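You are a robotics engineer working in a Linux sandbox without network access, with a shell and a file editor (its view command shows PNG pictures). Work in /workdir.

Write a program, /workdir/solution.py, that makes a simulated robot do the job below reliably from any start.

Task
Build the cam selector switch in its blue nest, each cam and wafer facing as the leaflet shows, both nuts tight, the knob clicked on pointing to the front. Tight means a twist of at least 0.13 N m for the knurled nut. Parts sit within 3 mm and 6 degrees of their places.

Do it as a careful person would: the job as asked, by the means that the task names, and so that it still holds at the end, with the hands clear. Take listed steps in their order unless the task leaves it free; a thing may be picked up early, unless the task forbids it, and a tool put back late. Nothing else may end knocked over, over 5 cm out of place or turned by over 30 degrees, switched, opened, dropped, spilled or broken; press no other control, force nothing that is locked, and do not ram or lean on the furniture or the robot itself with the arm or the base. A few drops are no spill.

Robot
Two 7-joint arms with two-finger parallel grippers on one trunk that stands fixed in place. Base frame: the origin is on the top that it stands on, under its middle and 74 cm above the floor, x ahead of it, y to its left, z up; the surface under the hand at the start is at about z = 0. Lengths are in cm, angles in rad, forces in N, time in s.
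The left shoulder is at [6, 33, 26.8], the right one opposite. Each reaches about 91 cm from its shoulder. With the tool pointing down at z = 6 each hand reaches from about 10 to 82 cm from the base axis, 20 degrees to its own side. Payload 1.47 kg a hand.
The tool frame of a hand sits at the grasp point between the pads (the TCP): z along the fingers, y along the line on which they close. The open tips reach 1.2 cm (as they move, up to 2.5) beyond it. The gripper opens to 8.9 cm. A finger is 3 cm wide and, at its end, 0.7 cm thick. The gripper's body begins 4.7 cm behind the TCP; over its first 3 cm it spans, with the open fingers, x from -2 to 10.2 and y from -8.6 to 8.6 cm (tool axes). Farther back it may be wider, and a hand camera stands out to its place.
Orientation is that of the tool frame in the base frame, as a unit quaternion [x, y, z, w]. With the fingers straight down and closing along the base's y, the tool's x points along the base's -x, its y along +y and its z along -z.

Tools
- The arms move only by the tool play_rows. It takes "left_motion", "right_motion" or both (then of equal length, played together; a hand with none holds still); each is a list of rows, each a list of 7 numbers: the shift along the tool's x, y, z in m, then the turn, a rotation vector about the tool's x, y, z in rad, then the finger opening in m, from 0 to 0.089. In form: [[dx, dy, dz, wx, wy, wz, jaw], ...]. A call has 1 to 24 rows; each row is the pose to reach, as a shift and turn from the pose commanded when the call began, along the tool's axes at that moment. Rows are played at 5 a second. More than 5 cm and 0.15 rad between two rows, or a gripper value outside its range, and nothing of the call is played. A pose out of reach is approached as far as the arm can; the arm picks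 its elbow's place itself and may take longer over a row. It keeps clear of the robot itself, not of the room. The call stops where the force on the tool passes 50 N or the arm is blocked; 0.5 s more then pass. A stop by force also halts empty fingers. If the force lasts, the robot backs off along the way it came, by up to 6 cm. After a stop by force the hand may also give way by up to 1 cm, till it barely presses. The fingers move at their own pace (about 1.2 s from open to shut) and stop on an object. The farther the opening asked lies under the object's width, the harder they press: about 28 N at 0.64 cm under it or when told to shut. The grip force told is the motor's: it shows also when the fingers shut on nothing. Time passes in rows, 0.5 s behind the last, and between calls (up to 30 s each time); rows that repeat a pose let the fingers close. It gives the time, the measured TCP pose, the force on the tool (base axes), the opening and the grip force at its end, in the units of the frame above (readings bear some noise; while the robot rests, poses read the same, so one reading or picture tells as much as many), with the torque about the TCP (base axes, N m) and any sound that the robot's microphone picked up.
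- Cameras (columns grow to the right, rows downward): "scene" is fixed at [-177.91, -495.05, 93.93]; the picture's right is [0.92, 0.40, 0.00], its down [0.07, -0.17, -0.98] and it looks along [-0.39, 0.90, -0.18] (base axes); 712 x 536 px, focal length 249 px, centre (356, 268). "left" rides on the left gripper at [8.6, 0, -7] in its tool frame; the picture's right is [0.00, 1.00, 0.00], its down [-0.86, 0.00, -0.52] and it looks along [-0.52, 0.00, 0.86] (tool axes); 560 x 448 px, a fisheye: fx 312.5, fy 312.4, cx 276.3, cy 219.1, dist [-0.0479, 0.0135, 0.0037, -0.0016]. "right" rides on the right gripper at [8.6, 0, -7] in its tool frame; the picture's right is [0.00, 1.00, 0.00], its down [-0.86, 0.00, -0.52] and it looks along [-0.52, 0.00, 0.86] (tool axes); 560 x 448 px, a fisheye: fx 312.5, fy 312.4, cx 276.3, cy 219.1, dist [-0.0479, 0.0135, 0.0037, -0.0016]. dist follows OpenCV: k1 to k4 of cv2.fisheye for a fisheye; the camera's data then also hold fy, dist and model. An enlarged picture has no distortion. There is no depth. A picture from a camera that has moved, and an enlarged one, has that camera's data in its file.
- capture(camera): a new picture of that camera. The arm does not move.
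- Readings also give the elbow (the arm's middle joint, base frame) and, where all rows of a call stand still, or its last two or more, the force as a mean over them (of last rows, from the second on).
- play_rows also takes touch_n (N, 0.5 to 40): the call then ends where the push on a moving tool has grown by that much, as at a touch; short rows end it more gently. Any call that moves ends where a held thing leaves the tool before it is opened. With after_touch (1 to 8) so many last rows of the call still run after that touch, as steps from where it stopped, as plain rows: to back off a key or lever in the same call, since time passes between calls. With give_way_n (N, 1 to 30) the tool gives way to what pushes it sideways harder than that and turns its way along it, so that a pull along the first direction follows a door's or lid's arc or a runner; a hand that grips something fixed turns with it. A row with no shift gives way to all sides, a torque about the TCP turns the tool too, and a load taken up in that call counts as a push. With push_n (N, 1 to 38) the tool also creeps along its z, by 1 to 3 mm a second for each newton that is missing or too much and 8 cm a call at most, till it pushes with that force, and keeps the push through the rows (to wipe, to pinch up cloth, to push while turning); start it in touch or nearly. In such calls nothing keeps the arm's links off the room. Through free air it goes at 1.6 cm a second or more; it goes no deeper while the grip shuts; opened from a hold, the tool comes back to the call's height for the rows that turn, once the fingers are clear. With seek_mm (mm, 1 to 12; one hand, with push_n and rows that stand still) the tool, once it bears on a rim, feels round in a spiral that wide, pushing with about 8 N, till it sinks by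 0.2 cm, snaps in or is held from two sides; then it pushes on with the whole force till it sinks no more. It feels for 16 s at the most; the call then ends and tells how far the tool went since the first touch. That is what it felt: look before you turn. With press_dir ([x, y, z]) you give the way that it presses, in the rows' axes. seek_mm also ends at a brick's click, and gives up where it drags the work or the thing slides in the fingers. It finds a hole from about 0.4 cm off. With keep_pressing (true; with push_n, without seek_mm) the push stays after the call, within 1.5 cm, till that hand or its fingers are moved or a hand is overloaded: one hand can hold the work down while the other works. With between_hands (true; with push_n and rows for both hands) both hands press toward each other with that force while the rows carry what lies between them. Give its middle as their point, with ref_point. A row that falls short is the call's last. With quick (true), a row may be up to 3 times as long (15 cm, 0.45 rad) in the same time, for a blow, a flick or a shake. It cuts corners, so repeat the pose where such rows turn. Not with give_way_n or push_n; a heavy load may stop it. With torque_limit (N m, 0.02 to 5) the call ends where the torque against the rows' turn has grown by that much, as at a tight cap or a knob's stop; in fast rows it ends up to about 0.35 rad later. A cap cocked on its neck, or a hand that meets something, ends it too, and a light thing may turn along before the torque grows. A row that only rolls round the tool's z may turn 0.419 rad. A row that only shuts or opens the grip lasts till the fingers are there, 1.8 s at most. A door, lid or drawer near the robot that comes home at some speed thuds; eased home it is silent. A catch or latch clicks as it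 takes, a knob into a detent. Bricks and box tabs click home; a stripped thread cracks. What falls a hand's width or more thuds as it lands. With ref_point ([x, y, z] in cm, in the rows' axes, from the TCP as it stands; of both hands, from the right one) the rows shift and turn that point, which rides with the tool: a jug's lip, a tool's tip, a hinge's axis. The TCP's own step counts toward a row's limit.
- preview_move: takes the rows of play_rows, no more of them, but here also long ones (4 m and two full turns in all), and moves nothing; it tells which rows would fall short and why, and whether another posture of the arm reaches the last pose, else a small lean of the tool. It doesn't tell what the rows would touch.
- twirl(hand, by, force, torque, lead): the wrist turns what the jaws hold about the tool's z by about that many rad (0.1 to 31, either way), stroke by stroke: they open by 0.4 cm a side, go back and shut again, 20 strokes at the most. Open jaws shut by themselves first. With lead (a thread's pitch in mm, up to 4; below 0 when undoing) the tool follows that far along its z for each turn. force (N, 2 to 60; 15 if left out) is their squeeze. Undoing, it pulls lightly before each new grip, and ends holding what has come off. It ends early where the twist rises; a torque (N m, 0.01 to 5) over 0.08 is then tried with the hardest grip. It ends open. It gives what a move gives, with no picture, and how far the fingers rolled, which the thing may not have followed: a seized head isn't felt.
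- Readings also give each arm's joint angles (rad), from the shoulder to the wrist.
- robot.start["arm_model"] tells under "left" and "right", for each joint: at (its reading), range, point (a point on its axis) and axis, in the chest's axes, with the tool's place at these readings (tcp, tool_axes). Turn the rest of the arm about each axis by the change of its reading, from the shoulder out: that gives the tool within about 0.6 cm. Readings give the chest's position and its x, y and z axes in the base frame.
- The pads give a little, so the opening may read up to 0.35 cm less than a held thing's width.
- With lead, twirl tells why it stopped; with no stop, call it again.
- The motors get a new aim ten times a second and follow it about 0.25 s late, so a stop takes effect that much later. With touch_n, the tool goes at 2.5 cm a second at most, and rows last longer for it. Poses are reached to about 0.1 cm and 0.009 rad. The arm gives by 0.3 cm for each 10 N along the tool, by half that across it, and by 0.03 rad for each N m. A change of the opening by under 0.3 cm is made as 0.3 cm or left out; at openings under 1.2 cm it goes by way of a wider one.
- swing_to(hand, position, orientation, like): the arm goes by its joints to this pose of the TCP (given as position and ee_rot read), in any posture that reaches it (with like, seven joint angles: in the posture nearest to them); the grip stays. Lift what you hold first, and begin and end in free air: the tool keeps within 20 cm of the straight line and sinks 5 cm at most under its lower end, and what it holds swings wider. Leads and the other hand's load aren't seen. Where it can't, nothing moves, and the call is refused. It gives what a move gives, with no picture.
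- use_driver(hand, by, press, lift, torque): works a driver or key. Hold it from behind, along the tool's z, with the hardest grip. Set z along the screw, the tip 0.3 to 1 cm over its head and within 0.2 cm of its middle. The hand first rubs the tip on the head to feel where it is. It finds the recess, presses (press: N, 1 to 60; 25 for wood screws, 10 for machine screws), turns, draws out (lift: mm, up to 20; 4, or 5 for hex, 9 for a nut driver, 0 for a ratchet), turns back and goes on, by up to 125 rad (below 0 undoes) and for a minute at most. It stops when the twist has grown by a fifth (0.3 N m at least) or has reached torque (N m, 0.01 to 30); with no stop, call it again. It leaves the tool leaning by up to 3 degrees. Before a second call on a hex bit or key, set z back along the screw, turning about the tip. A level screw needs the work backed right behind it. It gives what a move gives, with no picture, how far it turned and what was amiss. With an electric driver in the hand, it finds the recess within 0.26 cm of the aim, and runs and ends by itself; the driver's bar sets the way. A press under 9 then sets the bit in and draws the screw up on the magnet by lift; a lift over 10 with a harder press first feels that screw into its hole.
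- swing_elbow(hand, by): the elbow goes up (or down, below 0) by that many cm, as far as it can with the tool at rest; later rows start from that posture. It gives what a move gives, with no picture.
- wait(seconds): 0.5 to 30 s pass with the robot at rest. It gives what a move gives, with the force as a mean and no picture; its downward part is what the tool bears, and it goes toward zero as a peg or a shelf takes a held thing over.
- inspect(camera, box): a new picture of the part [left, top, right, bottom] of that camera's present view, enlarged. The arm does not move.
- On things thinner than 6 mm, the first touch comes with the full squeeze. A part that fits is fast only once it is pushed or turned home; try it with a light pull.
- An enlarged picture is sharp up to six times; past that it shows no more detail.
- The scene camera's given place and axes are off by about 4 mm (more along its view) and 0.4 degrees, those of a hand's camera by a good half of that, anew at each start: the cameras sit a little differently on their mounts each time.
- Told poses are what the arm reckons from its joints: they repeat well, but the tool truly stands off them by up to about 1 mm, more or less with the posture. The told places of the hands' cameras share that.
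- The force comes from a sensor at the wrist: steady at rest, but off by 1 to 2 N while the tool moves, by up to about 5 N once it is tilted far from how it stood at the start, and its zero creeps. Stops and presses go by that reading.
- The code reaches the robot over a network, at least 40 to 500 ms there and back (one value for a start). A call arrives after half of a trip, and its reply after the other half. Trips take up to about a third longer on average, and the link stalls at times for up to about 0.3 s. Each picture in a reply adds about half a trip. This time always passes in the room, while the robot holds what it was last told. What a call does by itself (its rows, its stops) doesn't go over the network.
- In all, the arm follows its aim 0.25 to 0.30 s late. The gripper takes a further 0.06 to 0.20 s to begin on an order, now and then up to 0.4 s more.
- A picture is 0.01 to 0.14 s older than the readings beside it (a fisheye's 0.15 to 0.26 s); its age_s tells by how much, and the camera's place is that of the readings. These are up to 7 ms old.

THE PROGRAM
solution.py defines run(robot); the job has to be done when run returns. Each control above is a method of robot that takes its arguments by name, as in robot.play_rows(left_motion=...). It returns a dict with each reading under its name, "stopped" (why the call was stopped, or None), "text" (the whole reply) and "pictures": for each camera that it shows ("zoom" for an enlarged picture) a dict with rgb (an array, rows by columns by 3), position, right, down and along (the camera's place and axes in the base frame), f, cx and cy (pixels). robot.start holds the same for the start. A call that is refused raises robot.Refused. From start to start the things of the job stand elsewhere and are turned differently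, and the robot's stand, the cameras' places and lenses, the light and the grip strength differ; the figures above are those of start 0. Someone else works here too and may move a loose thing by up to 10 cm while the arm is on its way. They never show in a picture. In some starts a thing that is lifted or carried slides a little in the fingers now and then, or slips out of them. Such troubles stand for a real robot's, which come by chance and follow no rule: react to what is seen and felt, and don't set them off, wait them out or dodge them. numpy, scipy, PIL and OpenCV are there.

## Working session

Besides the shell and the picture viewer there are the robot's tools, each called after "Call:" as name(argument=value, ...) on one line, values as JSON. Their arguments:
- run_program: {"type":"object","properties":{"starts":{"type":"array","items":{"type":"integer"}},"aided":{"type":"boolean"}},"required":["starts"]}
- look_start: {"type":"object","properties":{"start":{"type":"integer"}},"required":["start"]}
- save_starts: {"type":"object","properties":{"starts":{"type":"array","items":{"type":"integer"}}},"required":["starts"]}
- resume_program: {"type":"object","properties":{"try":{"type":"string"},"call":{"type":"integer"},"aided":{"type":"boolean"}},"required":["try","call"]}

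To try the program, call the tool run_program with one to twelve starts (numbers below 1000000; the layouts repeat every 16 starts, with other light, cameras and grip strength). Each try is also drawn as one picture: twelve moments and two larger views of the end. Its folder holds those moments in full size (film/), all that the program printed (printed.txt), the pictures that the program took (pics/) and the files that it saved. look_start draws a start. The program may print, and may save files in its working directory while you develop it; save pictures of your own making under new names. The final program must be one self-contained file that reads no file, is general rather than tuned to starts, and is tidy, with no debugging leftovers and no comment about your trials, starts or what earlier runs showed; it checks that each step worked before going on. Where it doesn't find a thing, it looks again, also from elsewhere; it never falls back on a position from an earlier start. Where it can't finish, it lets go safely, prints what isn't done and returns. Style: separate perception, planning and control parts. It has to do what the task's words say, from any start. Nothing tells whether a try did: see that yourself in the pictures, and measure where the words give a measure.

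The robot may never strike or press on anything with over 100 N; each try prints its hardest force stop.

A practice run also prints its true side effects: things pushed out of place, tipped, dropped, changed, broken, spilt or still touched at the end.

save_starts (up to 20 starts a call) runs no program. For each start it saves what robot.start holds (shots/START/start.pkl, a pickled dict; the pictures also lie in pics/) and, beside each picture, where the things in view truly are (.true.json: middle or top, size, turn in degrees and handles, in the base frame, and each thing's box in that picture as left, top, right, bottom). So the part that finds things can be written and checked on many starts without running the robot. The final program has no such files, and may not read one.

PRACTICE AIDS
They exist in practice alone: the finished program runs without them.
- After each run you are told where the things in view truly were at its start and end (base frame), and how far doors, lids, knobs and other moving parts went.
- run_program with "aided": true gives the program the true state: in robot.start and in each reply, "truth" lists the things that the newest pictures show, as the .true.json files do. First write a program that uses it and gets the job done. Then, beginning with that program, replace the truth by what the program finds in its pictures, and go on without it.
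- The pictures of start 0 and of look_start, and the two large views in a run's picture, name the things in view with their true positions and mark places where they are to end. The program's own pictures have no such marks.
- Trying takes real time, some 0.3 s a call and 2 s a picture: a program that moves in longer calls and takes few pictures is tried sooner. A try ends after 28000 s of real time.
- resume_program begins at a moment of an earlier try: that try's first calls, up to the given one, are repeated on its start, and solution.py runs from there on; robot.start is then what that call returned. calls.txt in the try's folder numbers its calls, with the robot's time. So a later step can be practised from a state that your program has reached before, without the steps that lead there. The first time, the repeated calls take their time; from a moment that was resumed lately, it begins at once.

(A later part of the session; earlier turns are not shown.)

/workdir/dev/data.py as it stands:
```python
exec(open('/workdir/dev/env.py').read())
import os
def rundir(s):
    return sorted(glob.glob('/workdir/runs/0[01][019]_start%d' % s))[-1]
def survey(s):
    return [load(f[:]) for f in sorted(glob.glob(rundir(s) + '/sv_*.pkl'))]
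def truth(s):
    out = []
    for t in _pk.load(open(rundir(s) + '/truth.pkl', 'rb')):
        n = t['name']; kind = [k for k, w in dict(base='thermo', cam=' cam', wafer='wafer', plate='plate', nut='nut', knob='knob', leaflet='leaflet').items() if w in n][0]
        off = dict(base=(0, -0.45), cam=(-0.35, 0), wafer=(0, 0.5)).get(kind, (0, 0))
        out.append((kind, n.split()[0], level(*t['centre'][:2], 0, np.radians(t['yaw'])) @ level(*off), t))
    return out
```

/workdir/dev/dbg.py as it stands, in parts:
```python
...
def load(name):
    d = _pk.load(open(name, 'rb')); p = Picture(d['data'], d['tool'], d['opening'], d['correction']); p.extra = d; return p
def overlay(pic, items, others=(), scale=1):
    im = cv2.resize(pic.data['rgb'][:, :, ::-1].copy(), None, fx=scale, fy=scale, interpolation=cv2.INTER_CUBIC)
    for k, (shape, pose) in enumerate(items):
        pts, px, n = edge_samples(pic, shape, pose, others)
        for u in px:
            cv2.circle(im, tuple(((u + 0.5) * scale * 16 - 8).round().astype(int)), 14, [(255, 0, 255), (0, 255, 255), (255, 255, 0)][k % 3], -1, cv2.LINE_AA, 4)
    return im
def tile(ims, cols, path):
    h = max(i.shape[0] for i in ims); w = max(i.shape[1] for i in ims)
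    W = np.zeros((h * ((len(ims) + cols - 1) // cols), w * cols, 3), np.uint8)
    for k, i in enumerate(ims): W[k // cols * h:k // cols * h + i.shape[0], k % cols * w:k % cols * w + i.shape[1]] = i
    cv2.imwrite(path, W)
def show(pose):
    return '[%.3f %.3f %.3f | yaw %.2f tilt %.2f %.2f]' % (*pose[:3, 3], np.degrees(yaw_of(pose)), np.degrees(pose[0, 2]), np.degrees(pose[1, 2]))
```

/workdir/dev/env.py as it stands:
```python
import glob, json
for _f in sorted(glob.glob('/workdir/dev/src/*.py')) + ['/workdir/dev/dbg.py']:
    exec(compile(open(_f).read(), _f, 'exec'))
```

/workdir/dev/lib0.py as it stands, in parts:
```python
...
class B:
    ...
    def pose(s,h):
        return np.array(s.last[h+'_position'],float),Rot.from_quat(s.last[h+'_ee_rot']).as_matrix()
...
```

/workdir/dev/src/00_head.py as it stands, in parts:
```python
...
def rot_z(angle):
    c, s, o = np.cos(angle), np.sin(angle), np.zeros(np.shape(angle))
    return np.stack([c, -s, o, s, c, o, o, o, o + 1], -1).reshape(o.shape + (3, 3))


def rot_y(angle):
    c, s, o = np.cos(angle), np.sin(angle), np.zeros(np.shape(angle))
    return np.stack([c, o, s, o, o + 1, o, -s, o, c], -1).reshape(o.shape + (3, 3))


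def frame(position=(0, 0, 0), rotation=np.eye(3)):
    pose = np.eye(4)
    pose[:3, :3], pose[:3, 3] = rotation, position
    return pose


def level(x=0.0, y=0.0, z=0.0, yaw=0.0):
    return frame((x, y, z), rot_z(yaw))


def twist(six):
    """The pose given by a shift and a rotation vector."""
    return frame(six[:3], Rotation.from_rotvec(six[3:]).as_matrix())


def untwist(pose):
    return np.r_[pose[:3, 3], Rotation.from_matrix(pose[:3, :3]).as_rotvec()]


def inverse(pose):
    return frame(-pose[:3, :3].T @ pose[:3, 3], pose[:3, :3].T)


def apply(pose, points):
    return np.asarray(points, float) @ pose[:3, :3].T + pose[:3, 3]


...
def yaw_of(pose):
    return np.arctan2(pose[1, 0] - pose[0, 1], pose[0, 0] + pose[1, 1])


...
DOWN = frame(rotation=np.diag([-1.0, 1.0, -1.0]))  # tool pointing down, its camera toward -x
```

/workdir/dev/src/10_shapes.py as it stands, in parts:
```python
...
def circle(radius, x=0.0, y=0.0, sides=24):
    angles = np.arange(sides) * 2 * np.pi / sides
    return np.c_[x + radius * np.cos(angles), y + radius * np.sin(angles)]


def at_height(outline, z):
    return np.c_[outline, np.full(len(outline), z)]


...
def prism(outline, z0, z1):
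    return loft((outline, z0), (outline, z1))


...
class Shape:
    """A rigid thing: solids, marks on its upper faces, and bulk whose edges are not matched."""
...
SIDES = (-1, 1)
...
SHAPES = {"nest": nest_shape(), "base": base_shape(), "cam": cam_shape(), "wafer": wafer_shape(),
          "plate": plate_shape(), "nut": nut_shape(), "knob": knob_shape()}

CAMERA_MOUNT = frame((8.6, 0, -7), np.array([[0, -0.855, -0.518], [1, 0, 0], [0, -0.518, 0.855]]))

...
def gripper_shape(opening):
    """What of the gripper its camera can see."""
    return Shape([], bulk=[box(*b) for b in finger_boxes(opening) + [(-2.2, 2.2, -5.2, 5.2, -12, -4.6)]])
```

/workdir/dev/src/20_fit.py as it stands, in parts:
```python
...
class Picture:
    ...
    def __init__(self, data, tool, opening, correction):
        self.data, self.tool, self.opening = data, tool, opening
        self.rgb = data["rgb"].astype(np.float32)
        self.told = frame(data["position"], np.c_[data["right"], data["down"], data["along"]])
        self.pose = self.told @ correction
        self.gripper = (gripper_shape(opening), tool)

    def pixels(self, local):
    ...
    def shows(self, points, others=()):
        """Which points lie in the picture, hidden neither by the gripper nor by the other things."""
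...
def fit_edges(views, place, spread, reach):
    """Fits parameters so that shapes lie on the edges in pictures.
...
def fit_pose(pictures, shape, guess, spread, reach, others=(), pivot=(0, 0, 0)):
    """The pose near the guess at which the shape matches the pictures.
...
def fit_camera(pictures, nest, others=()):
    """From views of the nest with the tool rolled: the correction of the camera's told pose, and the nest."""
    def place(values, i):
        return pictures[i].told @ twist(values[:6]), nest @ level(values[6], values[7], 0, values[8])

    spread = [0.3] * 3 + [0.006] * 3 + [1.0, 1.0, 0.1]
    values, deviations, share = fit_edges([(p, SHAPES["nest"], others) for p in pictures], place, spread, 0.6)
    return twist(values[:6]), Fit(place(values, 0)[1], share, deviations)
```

View /tmp/a.png

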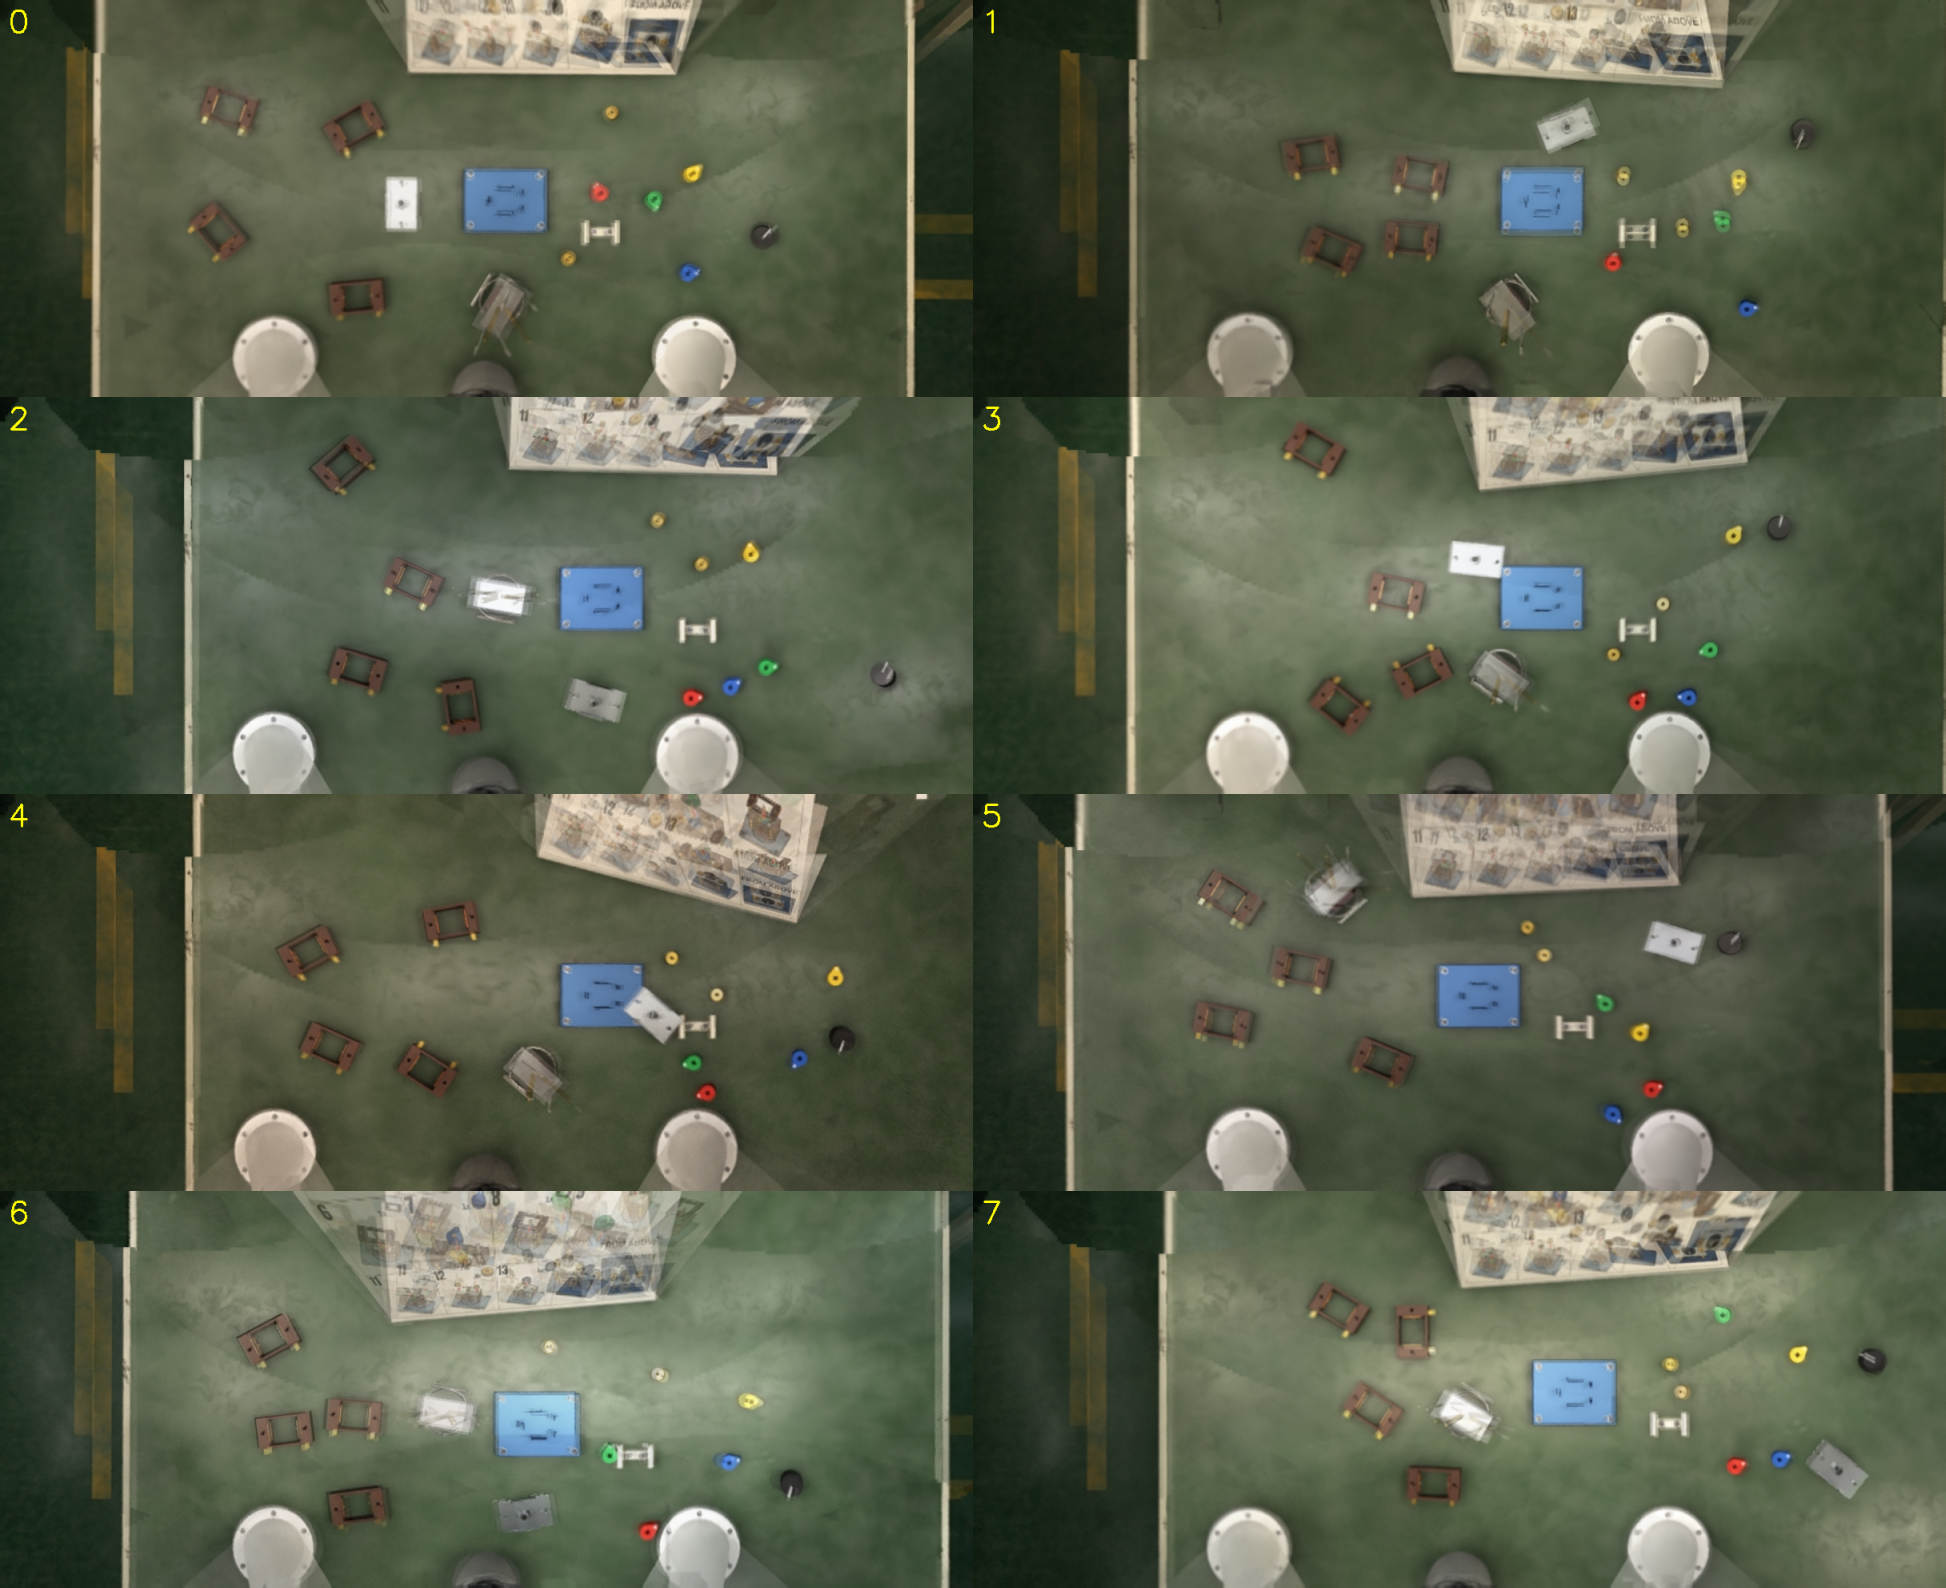

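View /tmp/b.png

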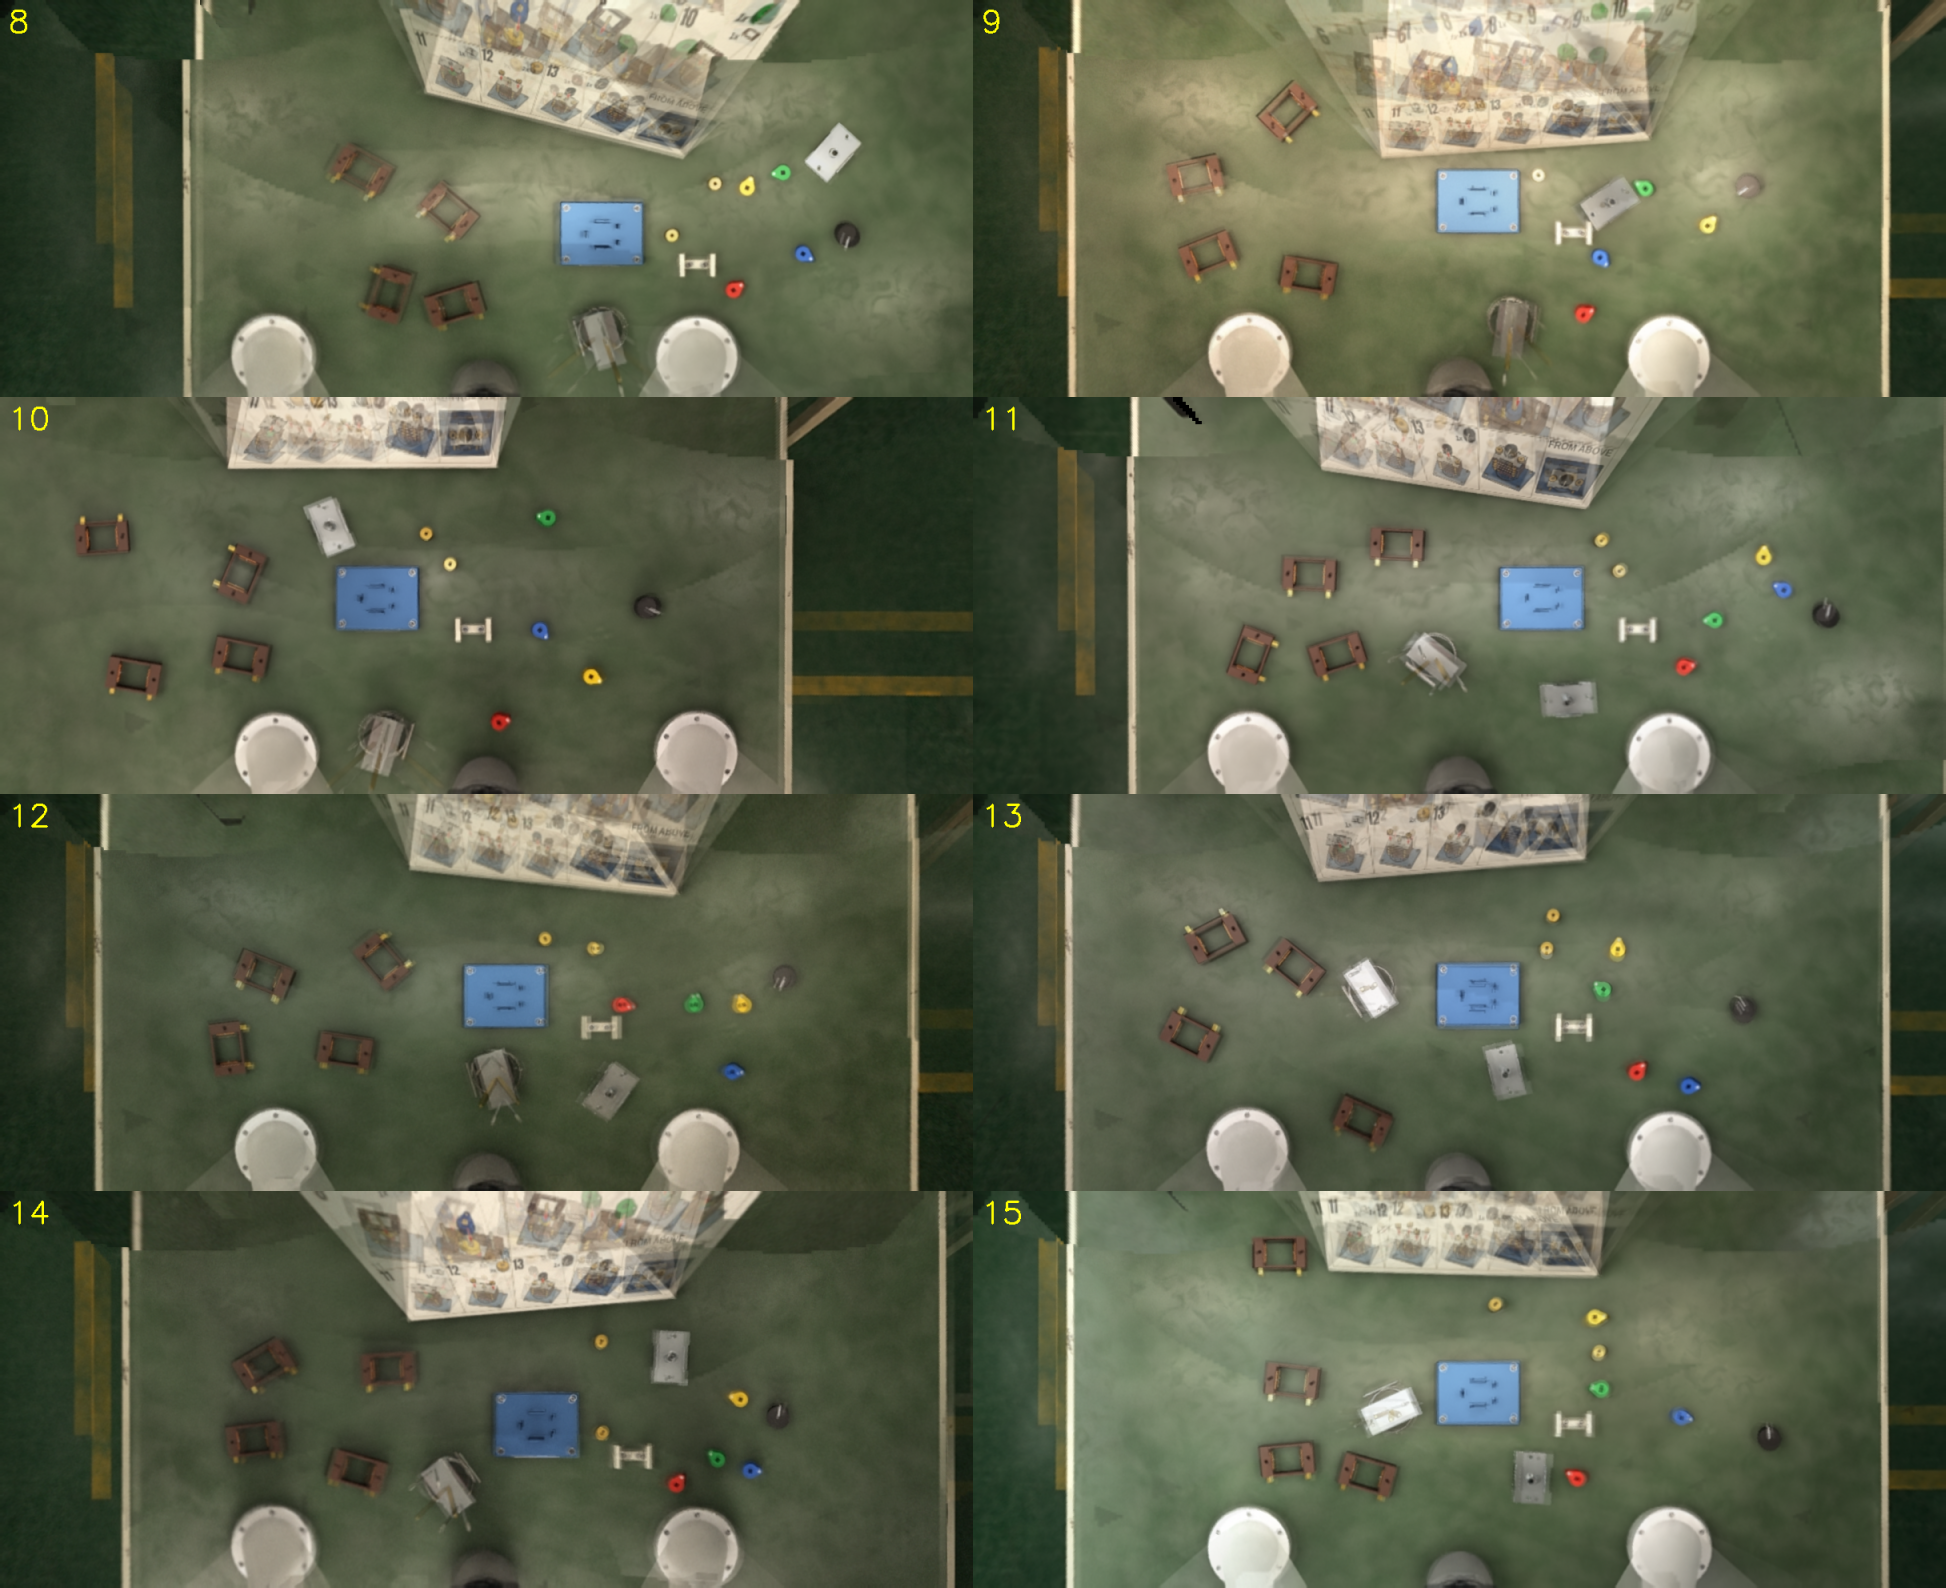

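```bash
cd /workdir; cat > /tmp/t.py <<'E'
exec(open('/workdir/dev/data.py').read())
for s in (1,11,13,5):
    pics=survey(s); names=sorted(glob.glob(rundir(s)+'/sv_*.pkl'))
    nest=load(sorted(glob.glob(rundir(s)+'/cal_*'))[0]).extra['guess']
    print(s, show(nest))
    for p,n in zip(pics,names):
        if p.shows(apply(nest,SHAPES['nest'].corners)).mean()<0.7: continue
        f=fit_pose([p],SHAPES['nest'],nest,[1,1,0,0,0,0.1],1.5)
        print('  ',n[-16:],show(f.pose),'%.2f'%f.share, p.data.get('age_s'), np.round(untwist(inverse(p.tool@CAMERA_MOUNT)@p.told),3))
E
time python3 /tmp/t.py; sed -n 1,36p runs/010_start1/calls.txt | cut -c1-150
```

```text
1 [30.875 -13.000 0.000 | yaw -90.44 tilt 0.00 0.00]
   t1/sv_left_2.pkl [30.420 -12.834 0.000 | yaw -89.93 tilt 0.00 0.00] 1.00 0.216 [ 0.067 -0.044 -0.022  0.001  0.002 -0.   ]
   t1/sv_left_3.pkl [30.657 -12.656 0.000 | yaw -90.12 tilt 0.00 0.00] 0.98 0.22 [-0.107  0.093  0.074  0.002  0.    -0.002]
   v_left_start.pkl [30.647 -13.169 0.000 | yaw -90.66 tilt 0.00 0.00] 0.88 0.192 [-0.09   0.116  0.059  0.002 -0.001 -0.001]
   1/sv_right_0.pkl [30.972 -12.971 0.000 | yaw -90.04 tilt 0.00 0.00] 0.99 0.202 [-0.023  0.09  -0.069  0.     0.001 -0.001]
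   1/sv_right_2.pkl [30.991 -13.129 0.000 | yaw -90.18 tilt 0.00 0.00] 1.00 0.192 [-0.007  0.104 -0.073  0.     0.001 -0.   ]
   1/sv_right_3.pkl [29.943 -12.896 0.000 | yaw -90.15 tilt 0.00 0.00] 1.00 0.183 [-0.009  0.046 -0.06   0.001 -0.    -0.003]
   _right_start.pkl [30.003 -12.701 0.000 | yaw -90.42 tilt 0.00 0.00] 0.99 0.172 [ 0.01   0.06  -0.08   0.002 -0.001 -0.001]
11 [30.500 -13.000 0.000 | yaw -90.44 tilt 0.00 0.00]
   11/sv_left_2.pkl [30.688 -13.017 0.000 | yaw -89.70 tilt 0.00 0.00] 1.00 0.198 [-0.065  0.06   0.036  0.002 -0.001 -0.002]
   11/sv_left_3.pkl [30.444 -12.961 0.000 | yaw -89.81 tilt 0.00 0.00] 0.98 0.197 [ 0.064  0.006 -0.01  -0.001  0.     0.001]
   1/sv_right_0.pkl [30.209 -12.612 0.000 | yaw -89.67 tilt 0.00 0.00] 0.98 0.178 [-0.041  0.081 -0.056  0.002  0.001 -0.002]
   1/sv_right_2.pkl [30.374 -12.779 0.000 | yaw -89.83 tilt 0.00 0.00] 1.00 0.164 [ 0.037  0.073 -0.093  0.003 -0.001 -0.001]
   1/sv_right_3.pkl [30.685 -13.148 0.000 | yaw -89.95 tilt 0.00 0.00] 1.00 0.172 [ 0.002  0.099 -0.06   0.     0.001 -0.   ]
13 [30.625 -3.000 0.000 | yaw -90.44 tilt 0.00 0.00]
   13/sv_left_0.pkl [30.621 -2.880 0.000 | yaw -90.35 tilt 0.00 0.00] 0.97 0.244 [-0.016 -0.096 -0.061  0.001 -0.001 -0.002]
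   13/sv_left_2.pkl [30.688 -2.963 0.000 | yaw -90.06 tilt 0.00 0.00] 1.00 0.234 [-0.027 -0.058 -0.059 -0.     0.001 -0.001]
   13/sv_left_3.pkl [30.443 -3.104 0.000 | yaw -90.17 tilt 0.00 0.00] 1.00 0.226 [ 0.021  0.104  0.079  0.001  0.    -0.   ]
   3/sv_right_0.pkl [29.932 -2.798 0.000 | yaw -90.14 tilt 0.00 0.00] 0.99 0.212 [ 0.002  0.155 -0.086  0.002  0.    -0.001]
   3/sv_right_2.pkl [29.987 -2.916 0.000 | yaw -90.04 tilt 0.00 0.00] 1.00 0.216 [-0.02   0.109 -0.067  0.001  0.001 -0.001]
   3/sv_right_3.pkl [30.869 -3.031 0.000 | yaw -90.21 tilt 0.00 0.00] 1.00 0.217 [-0.015  0.063 -0.09   0.002  0.001 -0.001]
   _right_start.pkl [30.857 -3.026 0.000 | yaw -90.22 tilt 0.00 0.00] 1.00 0.225 [ 0.01   0.04  -0.104  0.002  0.    -0.   ]
5 [30.375 -3.125 0.000 | yaw -90.44 tilt 0.00 0.00]
   t5/sv_left_0.pkl [30.548 -3.524 0.000 | yaw -89.94 tilt 0.00 0.00] 0.93 0.164 [ 0.024  0.106  0.045  0.     0.001 -0.001]
   t5/sv_left_2.pkl [30.508 -2.765 0.000 | yaw -89.09 tilt 0.00 0.00] 1.00 0.156 [ 0.035  0.077  0.051 -0.001  0.001  0.001]
   t5/sv_left_3.pkl [30.301 -3.223 0.000 | yaw -89.78 tilt 0.00 0.00] 1.00 0.182 [-0.01  -0.024 -0.049  0.003 -0.    -0.   ]
   v_left_start.pkl [30.269 -3.322 0.000 | yaw -90.92 tilt 0.00 0.00] 0.99 0.159 [-0.03  -0.012 -0.019  0.002 -0.001 -0.001]
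   5/sv_right_0.pkl [30.143 -3.348 0.000 | yaw -89.80 tilt 0.00 0.00] 1.00 0.243 [-0.004  0.032 -0.083  0.001  0.002  0.   ]
   5/sv_right_2.pkl [30.378 -3.185 0.000 | yaw -89.90 tilt 0.00 0.00] 1.00 0.232 [-0.033  0.05  -0.063  0.001  0.002  0.   ]
   5/sv_right_3.pkl [30.460 -2.775 0.000 | yaw -89.80 tilt 0.00 0.00] 1.00 0.248 [ 0.034  0.056 -0.034  0.001 -0.002 -0.001]
   _right_start.pkl [30.278 -2.737 0.000 | yaw -90.04 tilt 0.00 0.00] 1.00 0.228 [-0.01   0.055 -0.04   0.001 -0.001 -0.001]
1 3.5 s swing_to
2 7.3 s swing_to
3 9.8 s swing_to
4 11.5 s play_rows
5 11.7 s capture
6 13.6 s swing_to
7 14.5 s play_rows
8 14.7 s capture
9 18.0 s swing_to
10 18.9 s play_rows
11 19.1 s capture
12 23.9 s swing_to
13 24.8 s play_rows
14 25.0 s capture
15 28.9 s swing_to
16 30.8 s swing_to
17 31.8 s play_rows
18 31.9 s capture
19 33.8 s swing_to
20 34.7 s play_rows
21 35.0 s capture
22 38.2 s swing_to
23 39.1 s play_rows
24 39.3 s capture
25 44.1 s swing_to
26 45.1 s play_rows
27 45.3 s capture
28 49.1 s swing_to
29 53.8 s swing_to
30 54.7 s play_rows
31 55.6 s swing_to
32 56.5 s play_rows
33 56.7 s inspect
34 59.6 s swing_to
35 60.6 s play_rows
36 60.8 s inspect
real	0m1.444s
user	0m1.505s
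sys	0m0.096s
```

```bash
cd /workdir; cat > /tmp/t.py <<'E'
exec(open('/workdir/dev/data.py').read())
for s in (1,10):
  for h in ('left','right'):
    print(s,h)
    for n in sorted(glob.glob(rundir(s)+'/*_%s_*.pkl'%h)):
        p=load(n)
        rel=inverse(p.tool)@p.told
        d=p.told[:3,3]-(p.tool@CAMERA_MOUNT)[:3,3]
        print('  %-20s'%n.split('/')[-1],'tool yaw %6.1f'%np.degrees(yaw_of(p.tool@DOWN)),'base',d,'tool',rel[:3,3],'rot',untwist(inverse(CAMERA_MOUNT)@rel)[3:]*1000)
p=load(n); print({k:v for k,v in p.data.items() if k!='rgb'}); print(p.tool)
E
time python3 /tmp/t.py; cat runs/010_start1/pics/005_left.json
```

```text
1 left
  sv_left_0.pkl        tool yaw -179.9 base [ 0.078 -0.075 -0.004] tool [ 8.678  0.075 -6.995] rot [ 0.426  0.47  -0.106]
  sv_left_1.pkl        tool yaw  151.4 base [ 0.049 -0.036  0.011] tool [ 8.661  0.008 -7.011] rot [ 2.78   1.682 -0.739]
  sv_left_2.pkl        tool yaw  179.8 base [ 0.048 -0.068 -0.004] tool [ 8.648  0.067 -6.996] rot [ 1.404  2.185 -0.341]
  sv_left_3.pkl        tool yaw    6.0 base [ 0.129 -0.094 -0.015] tool [ 8.482 -0.107 -6.985] rot [ 1.602  0.341 -1.642]
  sv_left_start.pkl    tool yaw    0.0 base [ 0.13 -0.09  0.01] tool [ 8.47 -0.09 -7.01] rot [ 1.596 -0.826 -0.695]
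1 right
  cal_right_0.pkl      tool yaw -141.2 base [-0.056  0.038  0.106] tool [ 8.579 -0.065 -7.106] rot [1.03  2.907 0.315]
  cal_right_1.pkl      tool yaw  -49.5 base [0.006 0.029 0.113] tool [ 8.618  0.024 -7.113] rot [-0.427 -1.079 -0.361]
  cal_right_2.pkl      tool yaw  127.2 base [-0.067  0.062  0.1  ] tool [ 8.51   0.016 -7.1  ] rot [ 1.667  0.749 -0.637]
  cal_right_3.pkl      tool yaw  127.2 base [-0.027  0.052  0.1  ] tool [ 8.542 -0.01  -7.1  ] rot [ 1.362  0.765 -0.718]
  cal_right_4.pkl      tool yaw  -49.5 base [ 0.    -0.014  0.1  ] tool [ 8.589 -0.009 -7.1  ] rot [0.131 0.028 0.224]
  sv_right_0.pkl       tool yaw  179.9 base [-0.042  0.023  0.106] tool [ 8.558 -0.023 -7.106] rot [ 0.462  0.993 -1.426]
  sv_right_1.pkl       tool yaw -151.4 base [-0.04  -0.011  0.082] tool [ 8.56  -0.01  -7.082] rot [-0.312  0.3   -1.433]
  sv_right_2.pkl       tool yaw -179.8 base [-0.052  0.008  0.116] tool [ 8.549 -0.007 -7.116] rot [ 0.263  1.027 -0.219]
  sv_right_3.pkl       tool yaw   -5.8 base [ 0.008 -0.01   0.075] tool [ 8.591 -0.009 -7.075] rot [ 0.76  -0.389 -3.252]
  sv_right_start.pkl   tool yaw    0.0 base [0.01 0.01 0.1 ] tool [ 8.59  0.01 -7.1 ] rot [ 1.734 -0.546 -1.108]
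10 left
  cal_left_0.pkl       tool yaw  146.9 base [-0.004 -0.056  0.031] tool [ 8.627  0.049 -7.032] rot [2.418 0.516 1.113]
  cal_left_1.pkl       tool yaw -121.6 base [-0.005 -0.106  0.05 ] tool [ 8.507  0.051 -7.05 ] rot [0.119 0.416 0.279]
  cal_left_2.pkl       tool yaw   55.3 base [ 0.068 -0.031  0.04 ] tool [ 8.587 -0.074 -7.04 ] rot [ 2.637 -0.856 -0.97 ]
  cal_left_3.pkl       tool yaw   55.3 base [ 0.004 -0.063 -0.028] tool [ 8.65  -0.04  -6.972] rot [ 2.029  0.494 -0.033]
  cal_left_4.pkl       tool yaw -121.6 base [-0.045 -0.106 -0.01 ] tool [ 8.486  0.017 -6.99 ] rot [-0.556  0.384 -0.087]
  sv_left_0.pkl        tool yaw  179.9 base [-0.06  -0.053 -0.01 ] tool [ 8.54   0.053 -6.99 ] rot [1.957 0.482 0.088]
  sv_left_1.pkl        tool yaw  151.5 base [-0.032 -0.094  0.047] tool [ 8.617  0.098 -7.047] rot [ 1.956 -0.834  0.656]
  sv_left_2.pkl        tool yaw  179.8 base [-0.038 -0.068  0.055] tool [ 8.562  0.068 -7.055] rot [1.629 1.184 0.898]
  sv_left_3.pkl        tool yaw    5.7 base [ 0.02  -0.101 -0.026] tool [ 8.59  -0.102 -6.974] rot [ 0.113 -1.213  0.444]
  sv_left_start.pkl    tool yaw    0.2 base [ 0.06  -0.066  0.01 ] tool [ 8.54  -0.066 -7.01 ] rot [ 1.325 -1.64  -0.059]
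10 right
  sv_right_0.pkl       tool yaw -179.9 base [-0.044 -0.007  0.087] tool [ 8.556  0.007 -7.087] rot [2.069 0.419 0.871]
  sv_right_1.pkl       tool yaw -151.5 base [-0.012  0.001  0.089] tool [ 8.59  -0.006 -7.089] rot [ 0.724  0.027 -0.761]
  sv_right_2.pkl       tool yaw -179.9 base [-0.018  0.015  0.105] tool [ 8.582 -0.014 -7.105] rot [ 2.902 -0.768  0.724]
  sv_right_3.pkl       tool yaw   -5.8 base [-0.014  0.028  0.078] tool [ 8.617  0.026 -7.078] rot [ 0.477 -0.819 -1.625]
  sv_right_start.pkl   tool yaw   -0.2 base [0.054 0.01  0.107] tool [ 8.546  0.01  -7.107] rot [ 2.29  -1.042 -1.563]
{'position': array([30.39,  4.13, 34.95]), 'right': array([0.003, 1.   , 0.   ]), 'down': array([ 0.855, -0.003,  0.518]), 'along': array([ 0.518, -0.001, -0.855]), 'f': 312.5, 'cx': 276.3, 'cy': 219.1, 'fy': 312.4, 'dist': array([-0.048,  0.013,  0.004, -0.002]), 'model': 'fisheye', 'age_s': 0.2}
[[-1.     0.004  0.002 38.95 ]
 [ 0.004  1.     0.002  4.1  ]
 [-0.002  0.002 -1.    27.86 ]
 [ 0.     0.     0.     1.   ]]
real	0m0.472s
user	0m0.605s
sys	0m0.032s
cat: runs/010_start1/pics/005_left.json: No such file or directory
```

```bash
cd /workdir; cat > /tmp/t.py <<'E'
exec(open('/workdir/dev/data.py').read())
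def ortho(R):
    u,_,v=np.linalg.svd(R); return u@v
rots=[]
for s in range(16):
  for h in ('left','right'):
    A=[];b=[];rr=[]
    for n in sorted(glob.glob(rundir(s)+'/*_%s_*.pkl'%h)):
        p=load(n)
        R=ortho(p.told[:3,:3])@ortho(CAMERA_MOUNT[:3,:3]).T
        rr.append(Rotation.from_matrix(p.tool[:3,:3].T@R).as_rotvec())
        A.append(np.c_[R[:,:2],np.eye(3)]); b.append(p.told[:3,3]-p.tool[:3,3]-R@[8.6,0,-7])
    A=np.vstack(A);b=np.concatenate(b); x=np.linalg.lstsq(A,b,rcond=None)[0]
    print(s,h,'toolfixed',x[:2],'basefixed',x[2:],'res',(b-A@x).reshape(-1,3).std(0),'rot',np.mean(rr,0)*1e3,np.std(rr,0)*1e3)
E
time python3 /tmp/t.py
```

```text
0 left toolfixed [-0.023  0.005] basefixed [ 0.041 -0.112 -0.007] res [0.016 0.009 0.009] rot [0.544 0.815 0.103] [1.64  1.214 0.816]
0 right toolfixed [-0.025 -0.003] basefixed [0.001 0.037 0.104] res [0.01  0.013 0.017] rot [-0.078  1.465  0.05 ] [1.315 1.064 0.777]
1 left toolfixed [-0.028 -0.003] basefixed [ 0.091 -0.087 -0.014] res [0.01  0.006 0.008] rot [-0.294  1.562 -1.002] [1.011 0.748 0.618]
1 right toolfixed [-0.025  0.004] basefixed [-0.022  0.014  0.094] res [0.01  0.016 0.014] rot [ 0.04   0.667 -0.983] [1.201 0.736 0.799]
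2 left toolfixed [-0.027  0.02 ] basefixed [-0.121  0.06   0.004] res [0.014 0.013 0.011] rot [-0.187  0.563 -2.099] [1.302 1.013 0.759]
2 right toolfixed [-0.026  0.018] basefixed [ 0.025 -0.026  0.119] res [0.015 0.008 0.013] rot [ 0.235  1.014 -2.481] [1.162 0.87  0.801]
3 left toolfixed [-0.032 -0.028] basefixed [ 0.085 -0.007 -0.002] res [0.012 0.01  0.01 ] rot [-0.268  1.066  1.43 ] [0.939 0.885 0.411]
3 right toolfixed [-0.026 -0.004] basefixed [-0.024  0.007  0.086] res [0.014 0.025 0.02 ] rot [-0.138  1.199  1.248] [1.181 0.599 0.981]
4 left toolfixed [-0.023  0.006] basefixed [-0.031 -0.085 -0.004] res [0.013 0.021 0.008] rot [0.007 1.523 1.165] [0.795 0.964 0.573]
4 right toolfixed [-0.03  -0.009] basefixed [0.01  0.008 0.084] res [0.015 0.014 0.023] rot [0.008 1.544 0.983] [0.884 1.068 0.632]
5 left toolfixed [-0.025  0.012] basefixed [-0.075 -0.041  0.01 ] res [0.012 0.015 0.011] rot [-0.42   0.699 -0.39 ] [1.26  1.403 0.432]
5 right toolfixed [-0.021  0.009] basefixed [0.015 0.003 0.086] res [0.013 0.019 0.021] rot [-0.014  0.456 -0.305] [1.537 0.791 0.673]
6 left toolfixed [-0.022  0.021] basefixed [ 0.129  0.011 -0.017] res [0.013 0.01  0.01 ] rot [ 0.197  1.323 -0.241] [0.543 0.635 0.678]
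6 right toolfixed [-0.019  0.003] basefixed [-0.033  0.008  0.103] res [0.009 0.016 0.014] rot [-0.124  1.463  0.11 ] [1.427 0.916 0.798]
7 left toolfixed [-0.026  0.   ] basefixed [-0.129 -0.036 -0.   ] res [0.013 0.017 0.02 ] rot [ 0.117  0.936 -0.558] [0.705 1.306 0.947]
7 right toolfixed [-0.029 -0.011] basefixed [0.033 0.009 0.112] res [0.014 0.009 0.02 ] rot [ 0.681  1.093 -0.371] [1.143 0.977 0.836]
8 left toolfixed [-0.019  0.006] basefixed [0.055 0.058 0.003] res [0.022 0.018 0.013] rot [-0.249  1.249  0.501] [1.08  0.399 0.693]
8 right toolfixed [-0.021 -0.01 ] basefixed [-0.023 -0.012  0.084] res [0.007 0.009 0.008] rot [-0.254  0.757  0.617] [1.154 0.791 0.524]
9 left toolfixed [-0.026 -0.005] basefixed [ 0.082 -0.086 -0.004] res [0.006 0.011 0.015] rot [-0.245  1.684  0.681] [0.242 0.55  0.392]
9 right toolfixed [-0.03   0.001] basefixed [-0.024  0.028  0.096] res [0.011 0.017 0.015] rot [-0.065  1.727  0.438] [1.01  0.833 0.806]
10 left toolfixed [-0.03 -0.01] basefixed [ 0.004 -0.088  0.004] res [0.022 0.015 0.029] rot [-0.029  1.363  0.255] [0.91  1.037 0.531]
10 right toolfixed [-0.011  0.004] basefixed [-0.001  0.011  0.078] res [0.02  0.013 0.006] rot [ 0.617  1.692 -0.176] [0.921 0.936 0.796]
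11 left toolfixed [-0.023  0.   ] basefixed [-0.036  0.075 -0.008] res [0.007 0.01  0.02 ] rot [ 0.698  1.508 -0.81 ] [1.202 1.501 0.662]
11 right toolfixed [-0.024  0.012] basefixed [ 0.016 -0.016  0.085] res [0.015 0.023 0.016] rot [-0.157  1.656 -1.084] [0.914 1.5   0.539]
12 left toolfixed [-0.002  0.002] basefixed [-0.089  0.011 -0.019] res [0.007 0.007 0.014] rot [-0.599  1.059 -0.067] [1.063 0.798 0.269]
12 right toolfixed [-0.027 -0.003] basefixed [ 0.016 -0.007  0.077] res [0.014 0.007 0.009] rot [-0.433  0.906  0.379] [1.6   0.571 0.677]
13 left toolfixed [-0.025  0.007] basefixed [ 0.117  0.027 -0.015] res [0.02  0.009 0.022] rot [ 0.186  0.845 -0.873] [0.708 0.68  0.557]
13 right toolfixed [-0.028  0.011] basefixed [-0.037  0.001  0.102] res [0.016 0.006 0.02 ] rot [-0.037  1.293 -0.972] [0.743 0.883 0.464]
14 left toolfixed [-0.033  0.008] basefixed [ 0.008  0.121 -0.   ] res [0.006 0.018 0.015] rot [ 0.232  1.191 -0.809] [0.538 1.043 0.496]
14 right toolfixed [-0.021  0.006] basefixed [-0.015 -0.037  0.113] res [0.018 0.012 0.009] rot [-0.149  1.118 -0.854] [0.951 0.845 0.743]
15 left toolfixed [-0.043 -0.01 ] basefixed [-0.108 -0.013 -0.001] res [0.014 0.014 0.013] rot [ 0.291  1.085 -0.677] [0.655 0.772 0.624]
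15 right toolfixed [-0.017  0.006] basefixed [ 0.018 -0.005  0.096] res [0.015 0.02  0.008] rot [ 0.135  1.263 -0.16 ] [0.814 0.736 0.732]
real	0m1.229s
user	0m1.222s
sys	0m0.146s
```

```bash
cd /workdir; python3 - <<'E'
s=open('dev/src/20_fit.py').read()
s=s.replace('''        self.data, self.tool, self.opening = data, tool, opening
        self.rgb = data["rgb"].astype(np.float32)
        self.told = frame(data["position"], np.c_[data["right"], data["down"], data["along"]])
        self.pose = self.told @ correction
        self.gripper = (gripper_shape(opening), tool)
''','''        self.data, self.opening = data, opening
        self.rgb = data["rgb"].astype(np.float32)
        axes = Rotation.from_matrix(np.c_[data["right"], data["down"], data["along"]]).as_matrix()
        self.tool = frame(tool[:3, 3], axes @ CAMERA_MOUNT[:3, :3].T)
        self.told = self.tool @ CAMERA_MOUNT
        self.pose = self.told @ correction
        self.gripper = (gripper_shape(opening), self.tool)
''')
s=s.replace("spread = [0.3] * 3 + [0.006] * 3 + [1.0, 1.0, 0.1]","spread = [0.6] * 3 + [0.02] * 3 + [1.0, 1.0, 0.1]")
open('dev/src/20_fit.py','w').write(s)
s=open('dev/src/10_shapes.py').read()
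s=s.replace("CAMERA_MOUNT = frame((8.6, 0, -7), np.array([[0, -0.855, -0.518], [1, 0, 0], [0, -0.518, 0.855]]))",
"CAMERA_MOUNT = frame((8.575, 0, -7), rot_y(-0.5435) @ rot_z(np.pi / 2))")
open('dev/src/10_shapes.py','w').write(s)
E
cat > /tmp/t.py <<'E'
exec(open('/workdir/dev/data.py').read())
print(CAMERA_MOUNT)
rr=[]
for f in glob.glob('runs/01[01]*/*_*_*.pkl'):
    d=_pk.load(open(f,'rb')); p=load(f); rr.append(untwist(inverse(d['tool'])@p.tool)[3:])
print(np.mean(rr,0)*1e3)
def cal(s): return [load(f) for f in sorted(glob.glob(rundir(s)+'/cal_*'))]
bolts = [(5.5 * i, 4.0 * j) for i in SIDES for j in SIDES]
heads = [prism(circle(0.4, x, y, 12), 0.1, 0.45) for x, y in bolts]
wash=Shape([],[at_height(circle(0.52, x, y), 0) for x, y in bolts],heads,0.1)
res=[]
for s in [1]+list(range(3,16)):
    pics=cal(s); nest=pics[0].extra['guess']
    c,f=fit_camera(pics,nest)
    def place(v,i):
        return pics[i].told@c@twist(v[:6]), f.pose@level(v[6],v[7],1.08+v[9],v[8])@np.diag([1+v[10],1+v[11],1,1])
    v,dev,share=fit_edges([(p,wash,()) for p in pics],place,[.6]*3+[.02]*3+[1,1,.1,0,.05,.05],0.15)
    cc=c@twist(v[:6])
    print(s,untwist(c),show(f.pose),'%.2f'%f.share,'| wash',untwist(cc),v[10:],'%.2f'%share); res.append(np.r_[CAMERA_MOUNT[:3,:3]@c[:3,3],CAMERA_MOUNT[:3,:3]@cc[:3,3],v[10:]])
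print(np.mean(res,0),np.std(res,0))
pics=cal(1); c,f=fit_camera(pics,pics[0].extra['guess'])
tile([overlay(pics[k],[(SHAPES['nest'],f.pose)],scale=1.6) for k in (0,3)],2,'/tmp/a.png')
E
time python3 /tmp/t.py
```

```text
[[ 0.    -0.856 -0.517  8.575]
 [ 1.     0.     0.     0.   ]
 [ 0.    -0.517  0.856 -7.   ]
 [ 0.     0.     0.     1.   ]]
[-0.019 -0.008 -0.077]
1 [-0.037 -0.096  0.355 -0.012 -0.001 -0.001] [30.537 -13.008 0.000 | yaw -90.15 tilt 0.00 0.00] 0.77 | wash [-0.093  0.009  0.293 -0.01   0.001  0.002] [0.007 0.006] 1.00
3 [-0.026 -0.181  0.16  -0.007 -0.002 -0.001] [30.477 -12.986 0.000 | yaw -90.15 tilt 0.00 0.00] 0.74 | wash [-0.076 -0.081  0.035 -0.004 -0.001  0.001] [0.005 0.003] 1.00
4 [-0.02  -0.061  0.274  0.002 -0.002 -0.001] [30.503 -18.004 0.000 | yaw -90.37 tilt 0.00 0.00] 0.73 | wash [-0.017 -0.085  0.358  0.002 -0.002 -0.001] [-0.003 -0.003] 0.93
5 [-0.045 -0.091  0.222  0.001 -0.004 -0.   ] [30.458 -3.054 0.000 | yaw -89.84 tilt 0.00 0.00] 0.81 | wash [-0.066 -0.052  0.023  0.001 -0.004  0.001] [0.006 0.004] 1.00
6 [-0.064 -0.066  0.209  0.003 -0.012 -0.007] [25.468 -7.961 0.000 | yaw -89.85 tilt 0.00 0.00] 0.82 | wash [-0.397 -0.163 -0.169 -0.    -0.001  0.003] [0.005 0.004] 1.00
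7 [ 0.055 -0.342  0.487 -0.007  0.     0.   ] [30.420 -18.002 0.000 | yaw -89.95 tilt 0.00 0.00] 0.76 | wash [ 0.047 -0.322  0.333 -0.007  0.     0.001] [0.004 0.005] 1.00
8 [ 0.018 -0.19   0.097 -0.005 -0.003 -0.002] [25.408 -18.065 0.000 | yaw -90.20 tilt 0.00 0.00] 0.83 | wash [-0.063  0.002  0.071  0.002 -0.     0.001] [0.004 0.005] 1.00
9 [ 0.093 -0.04   0.364  0.     0.     0.   ] [30.527 -2.969 0.000 | yaw -89.81 tilt 0.00 0.00] 0.78 | wash [ 0.075 -0.025  0.141 -0.     0.001  0.001] [0.009 0.007] 1.00
10 [ 0.116 -0.276  0.189 -0.003 -0.004 -0.003] [30.514 16.966 0.000 | yaw -89.67 tilt 0.00 0.00] 0.79 | wash [ 0.151 -0.339  0.036 -0.005 -0.005 -0.004] [-0.004 -0.006] 0.97
11 [ 0.077 -0.314  0.249 -0.     0.006  0.003] [30.530 -12.939 0.000 | yaw -90.01 tilt 0.00 0.00] 0.81 | wash [ 0.255 -0.372  0.007 -0.004 -0.    -0.002] [0.007 0.005] 0.98
12 [-0.241 -0.086  0.148  0.001 -0.005  0.   ] [30.408 -3.091 0.000 | yaw -90.30 tilt 0.00 0.00] 0.78 | wash [-0.302 -0.099  0.006 -0.001 -0.003  0.002] [0.003 0.   ] 1.00
13 [-0.076 -0.172  0.081  0.005  0.002  0.002] [30.500 -3.019 0.000 | yaw -90.23 tilt 0.00 0.00] 0.88 | wash [-0.049 -0.159 -0.19   0.005  0.002  0.002] [0.003 0.001] 1.00
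14 [ 0.083  0.057 -0.08   0.007 -0.001 -0.   ] [25.425 -8.000 0.000 | yaw -89.88 tilt 0.00 0.00] 0.85 | wash [-0.048 -0.014 -0.242  0.003  0.003  0.004] [0.003 0.01 ] 0.99
15 [-0.039 -0.044 -0.223  0.001  0.     0.001] [30.399 -3.003 0.000 | yaw -89.81 tilt 0.00 0.00] 0.83 | wash [-0.072 -0.109 -0.55  -0.001  0.002  0.002] [0.003 0.001] 1.00
[ 0.023 -0.007  0.225  0.105 -0.047  0.076  0.004  0.003] [0.097 0.089 0.182 0.158 0.157 0.214 0.003 0.004]
real	0m5.133s
user	0m5.184s
sys	0m0.088s
```

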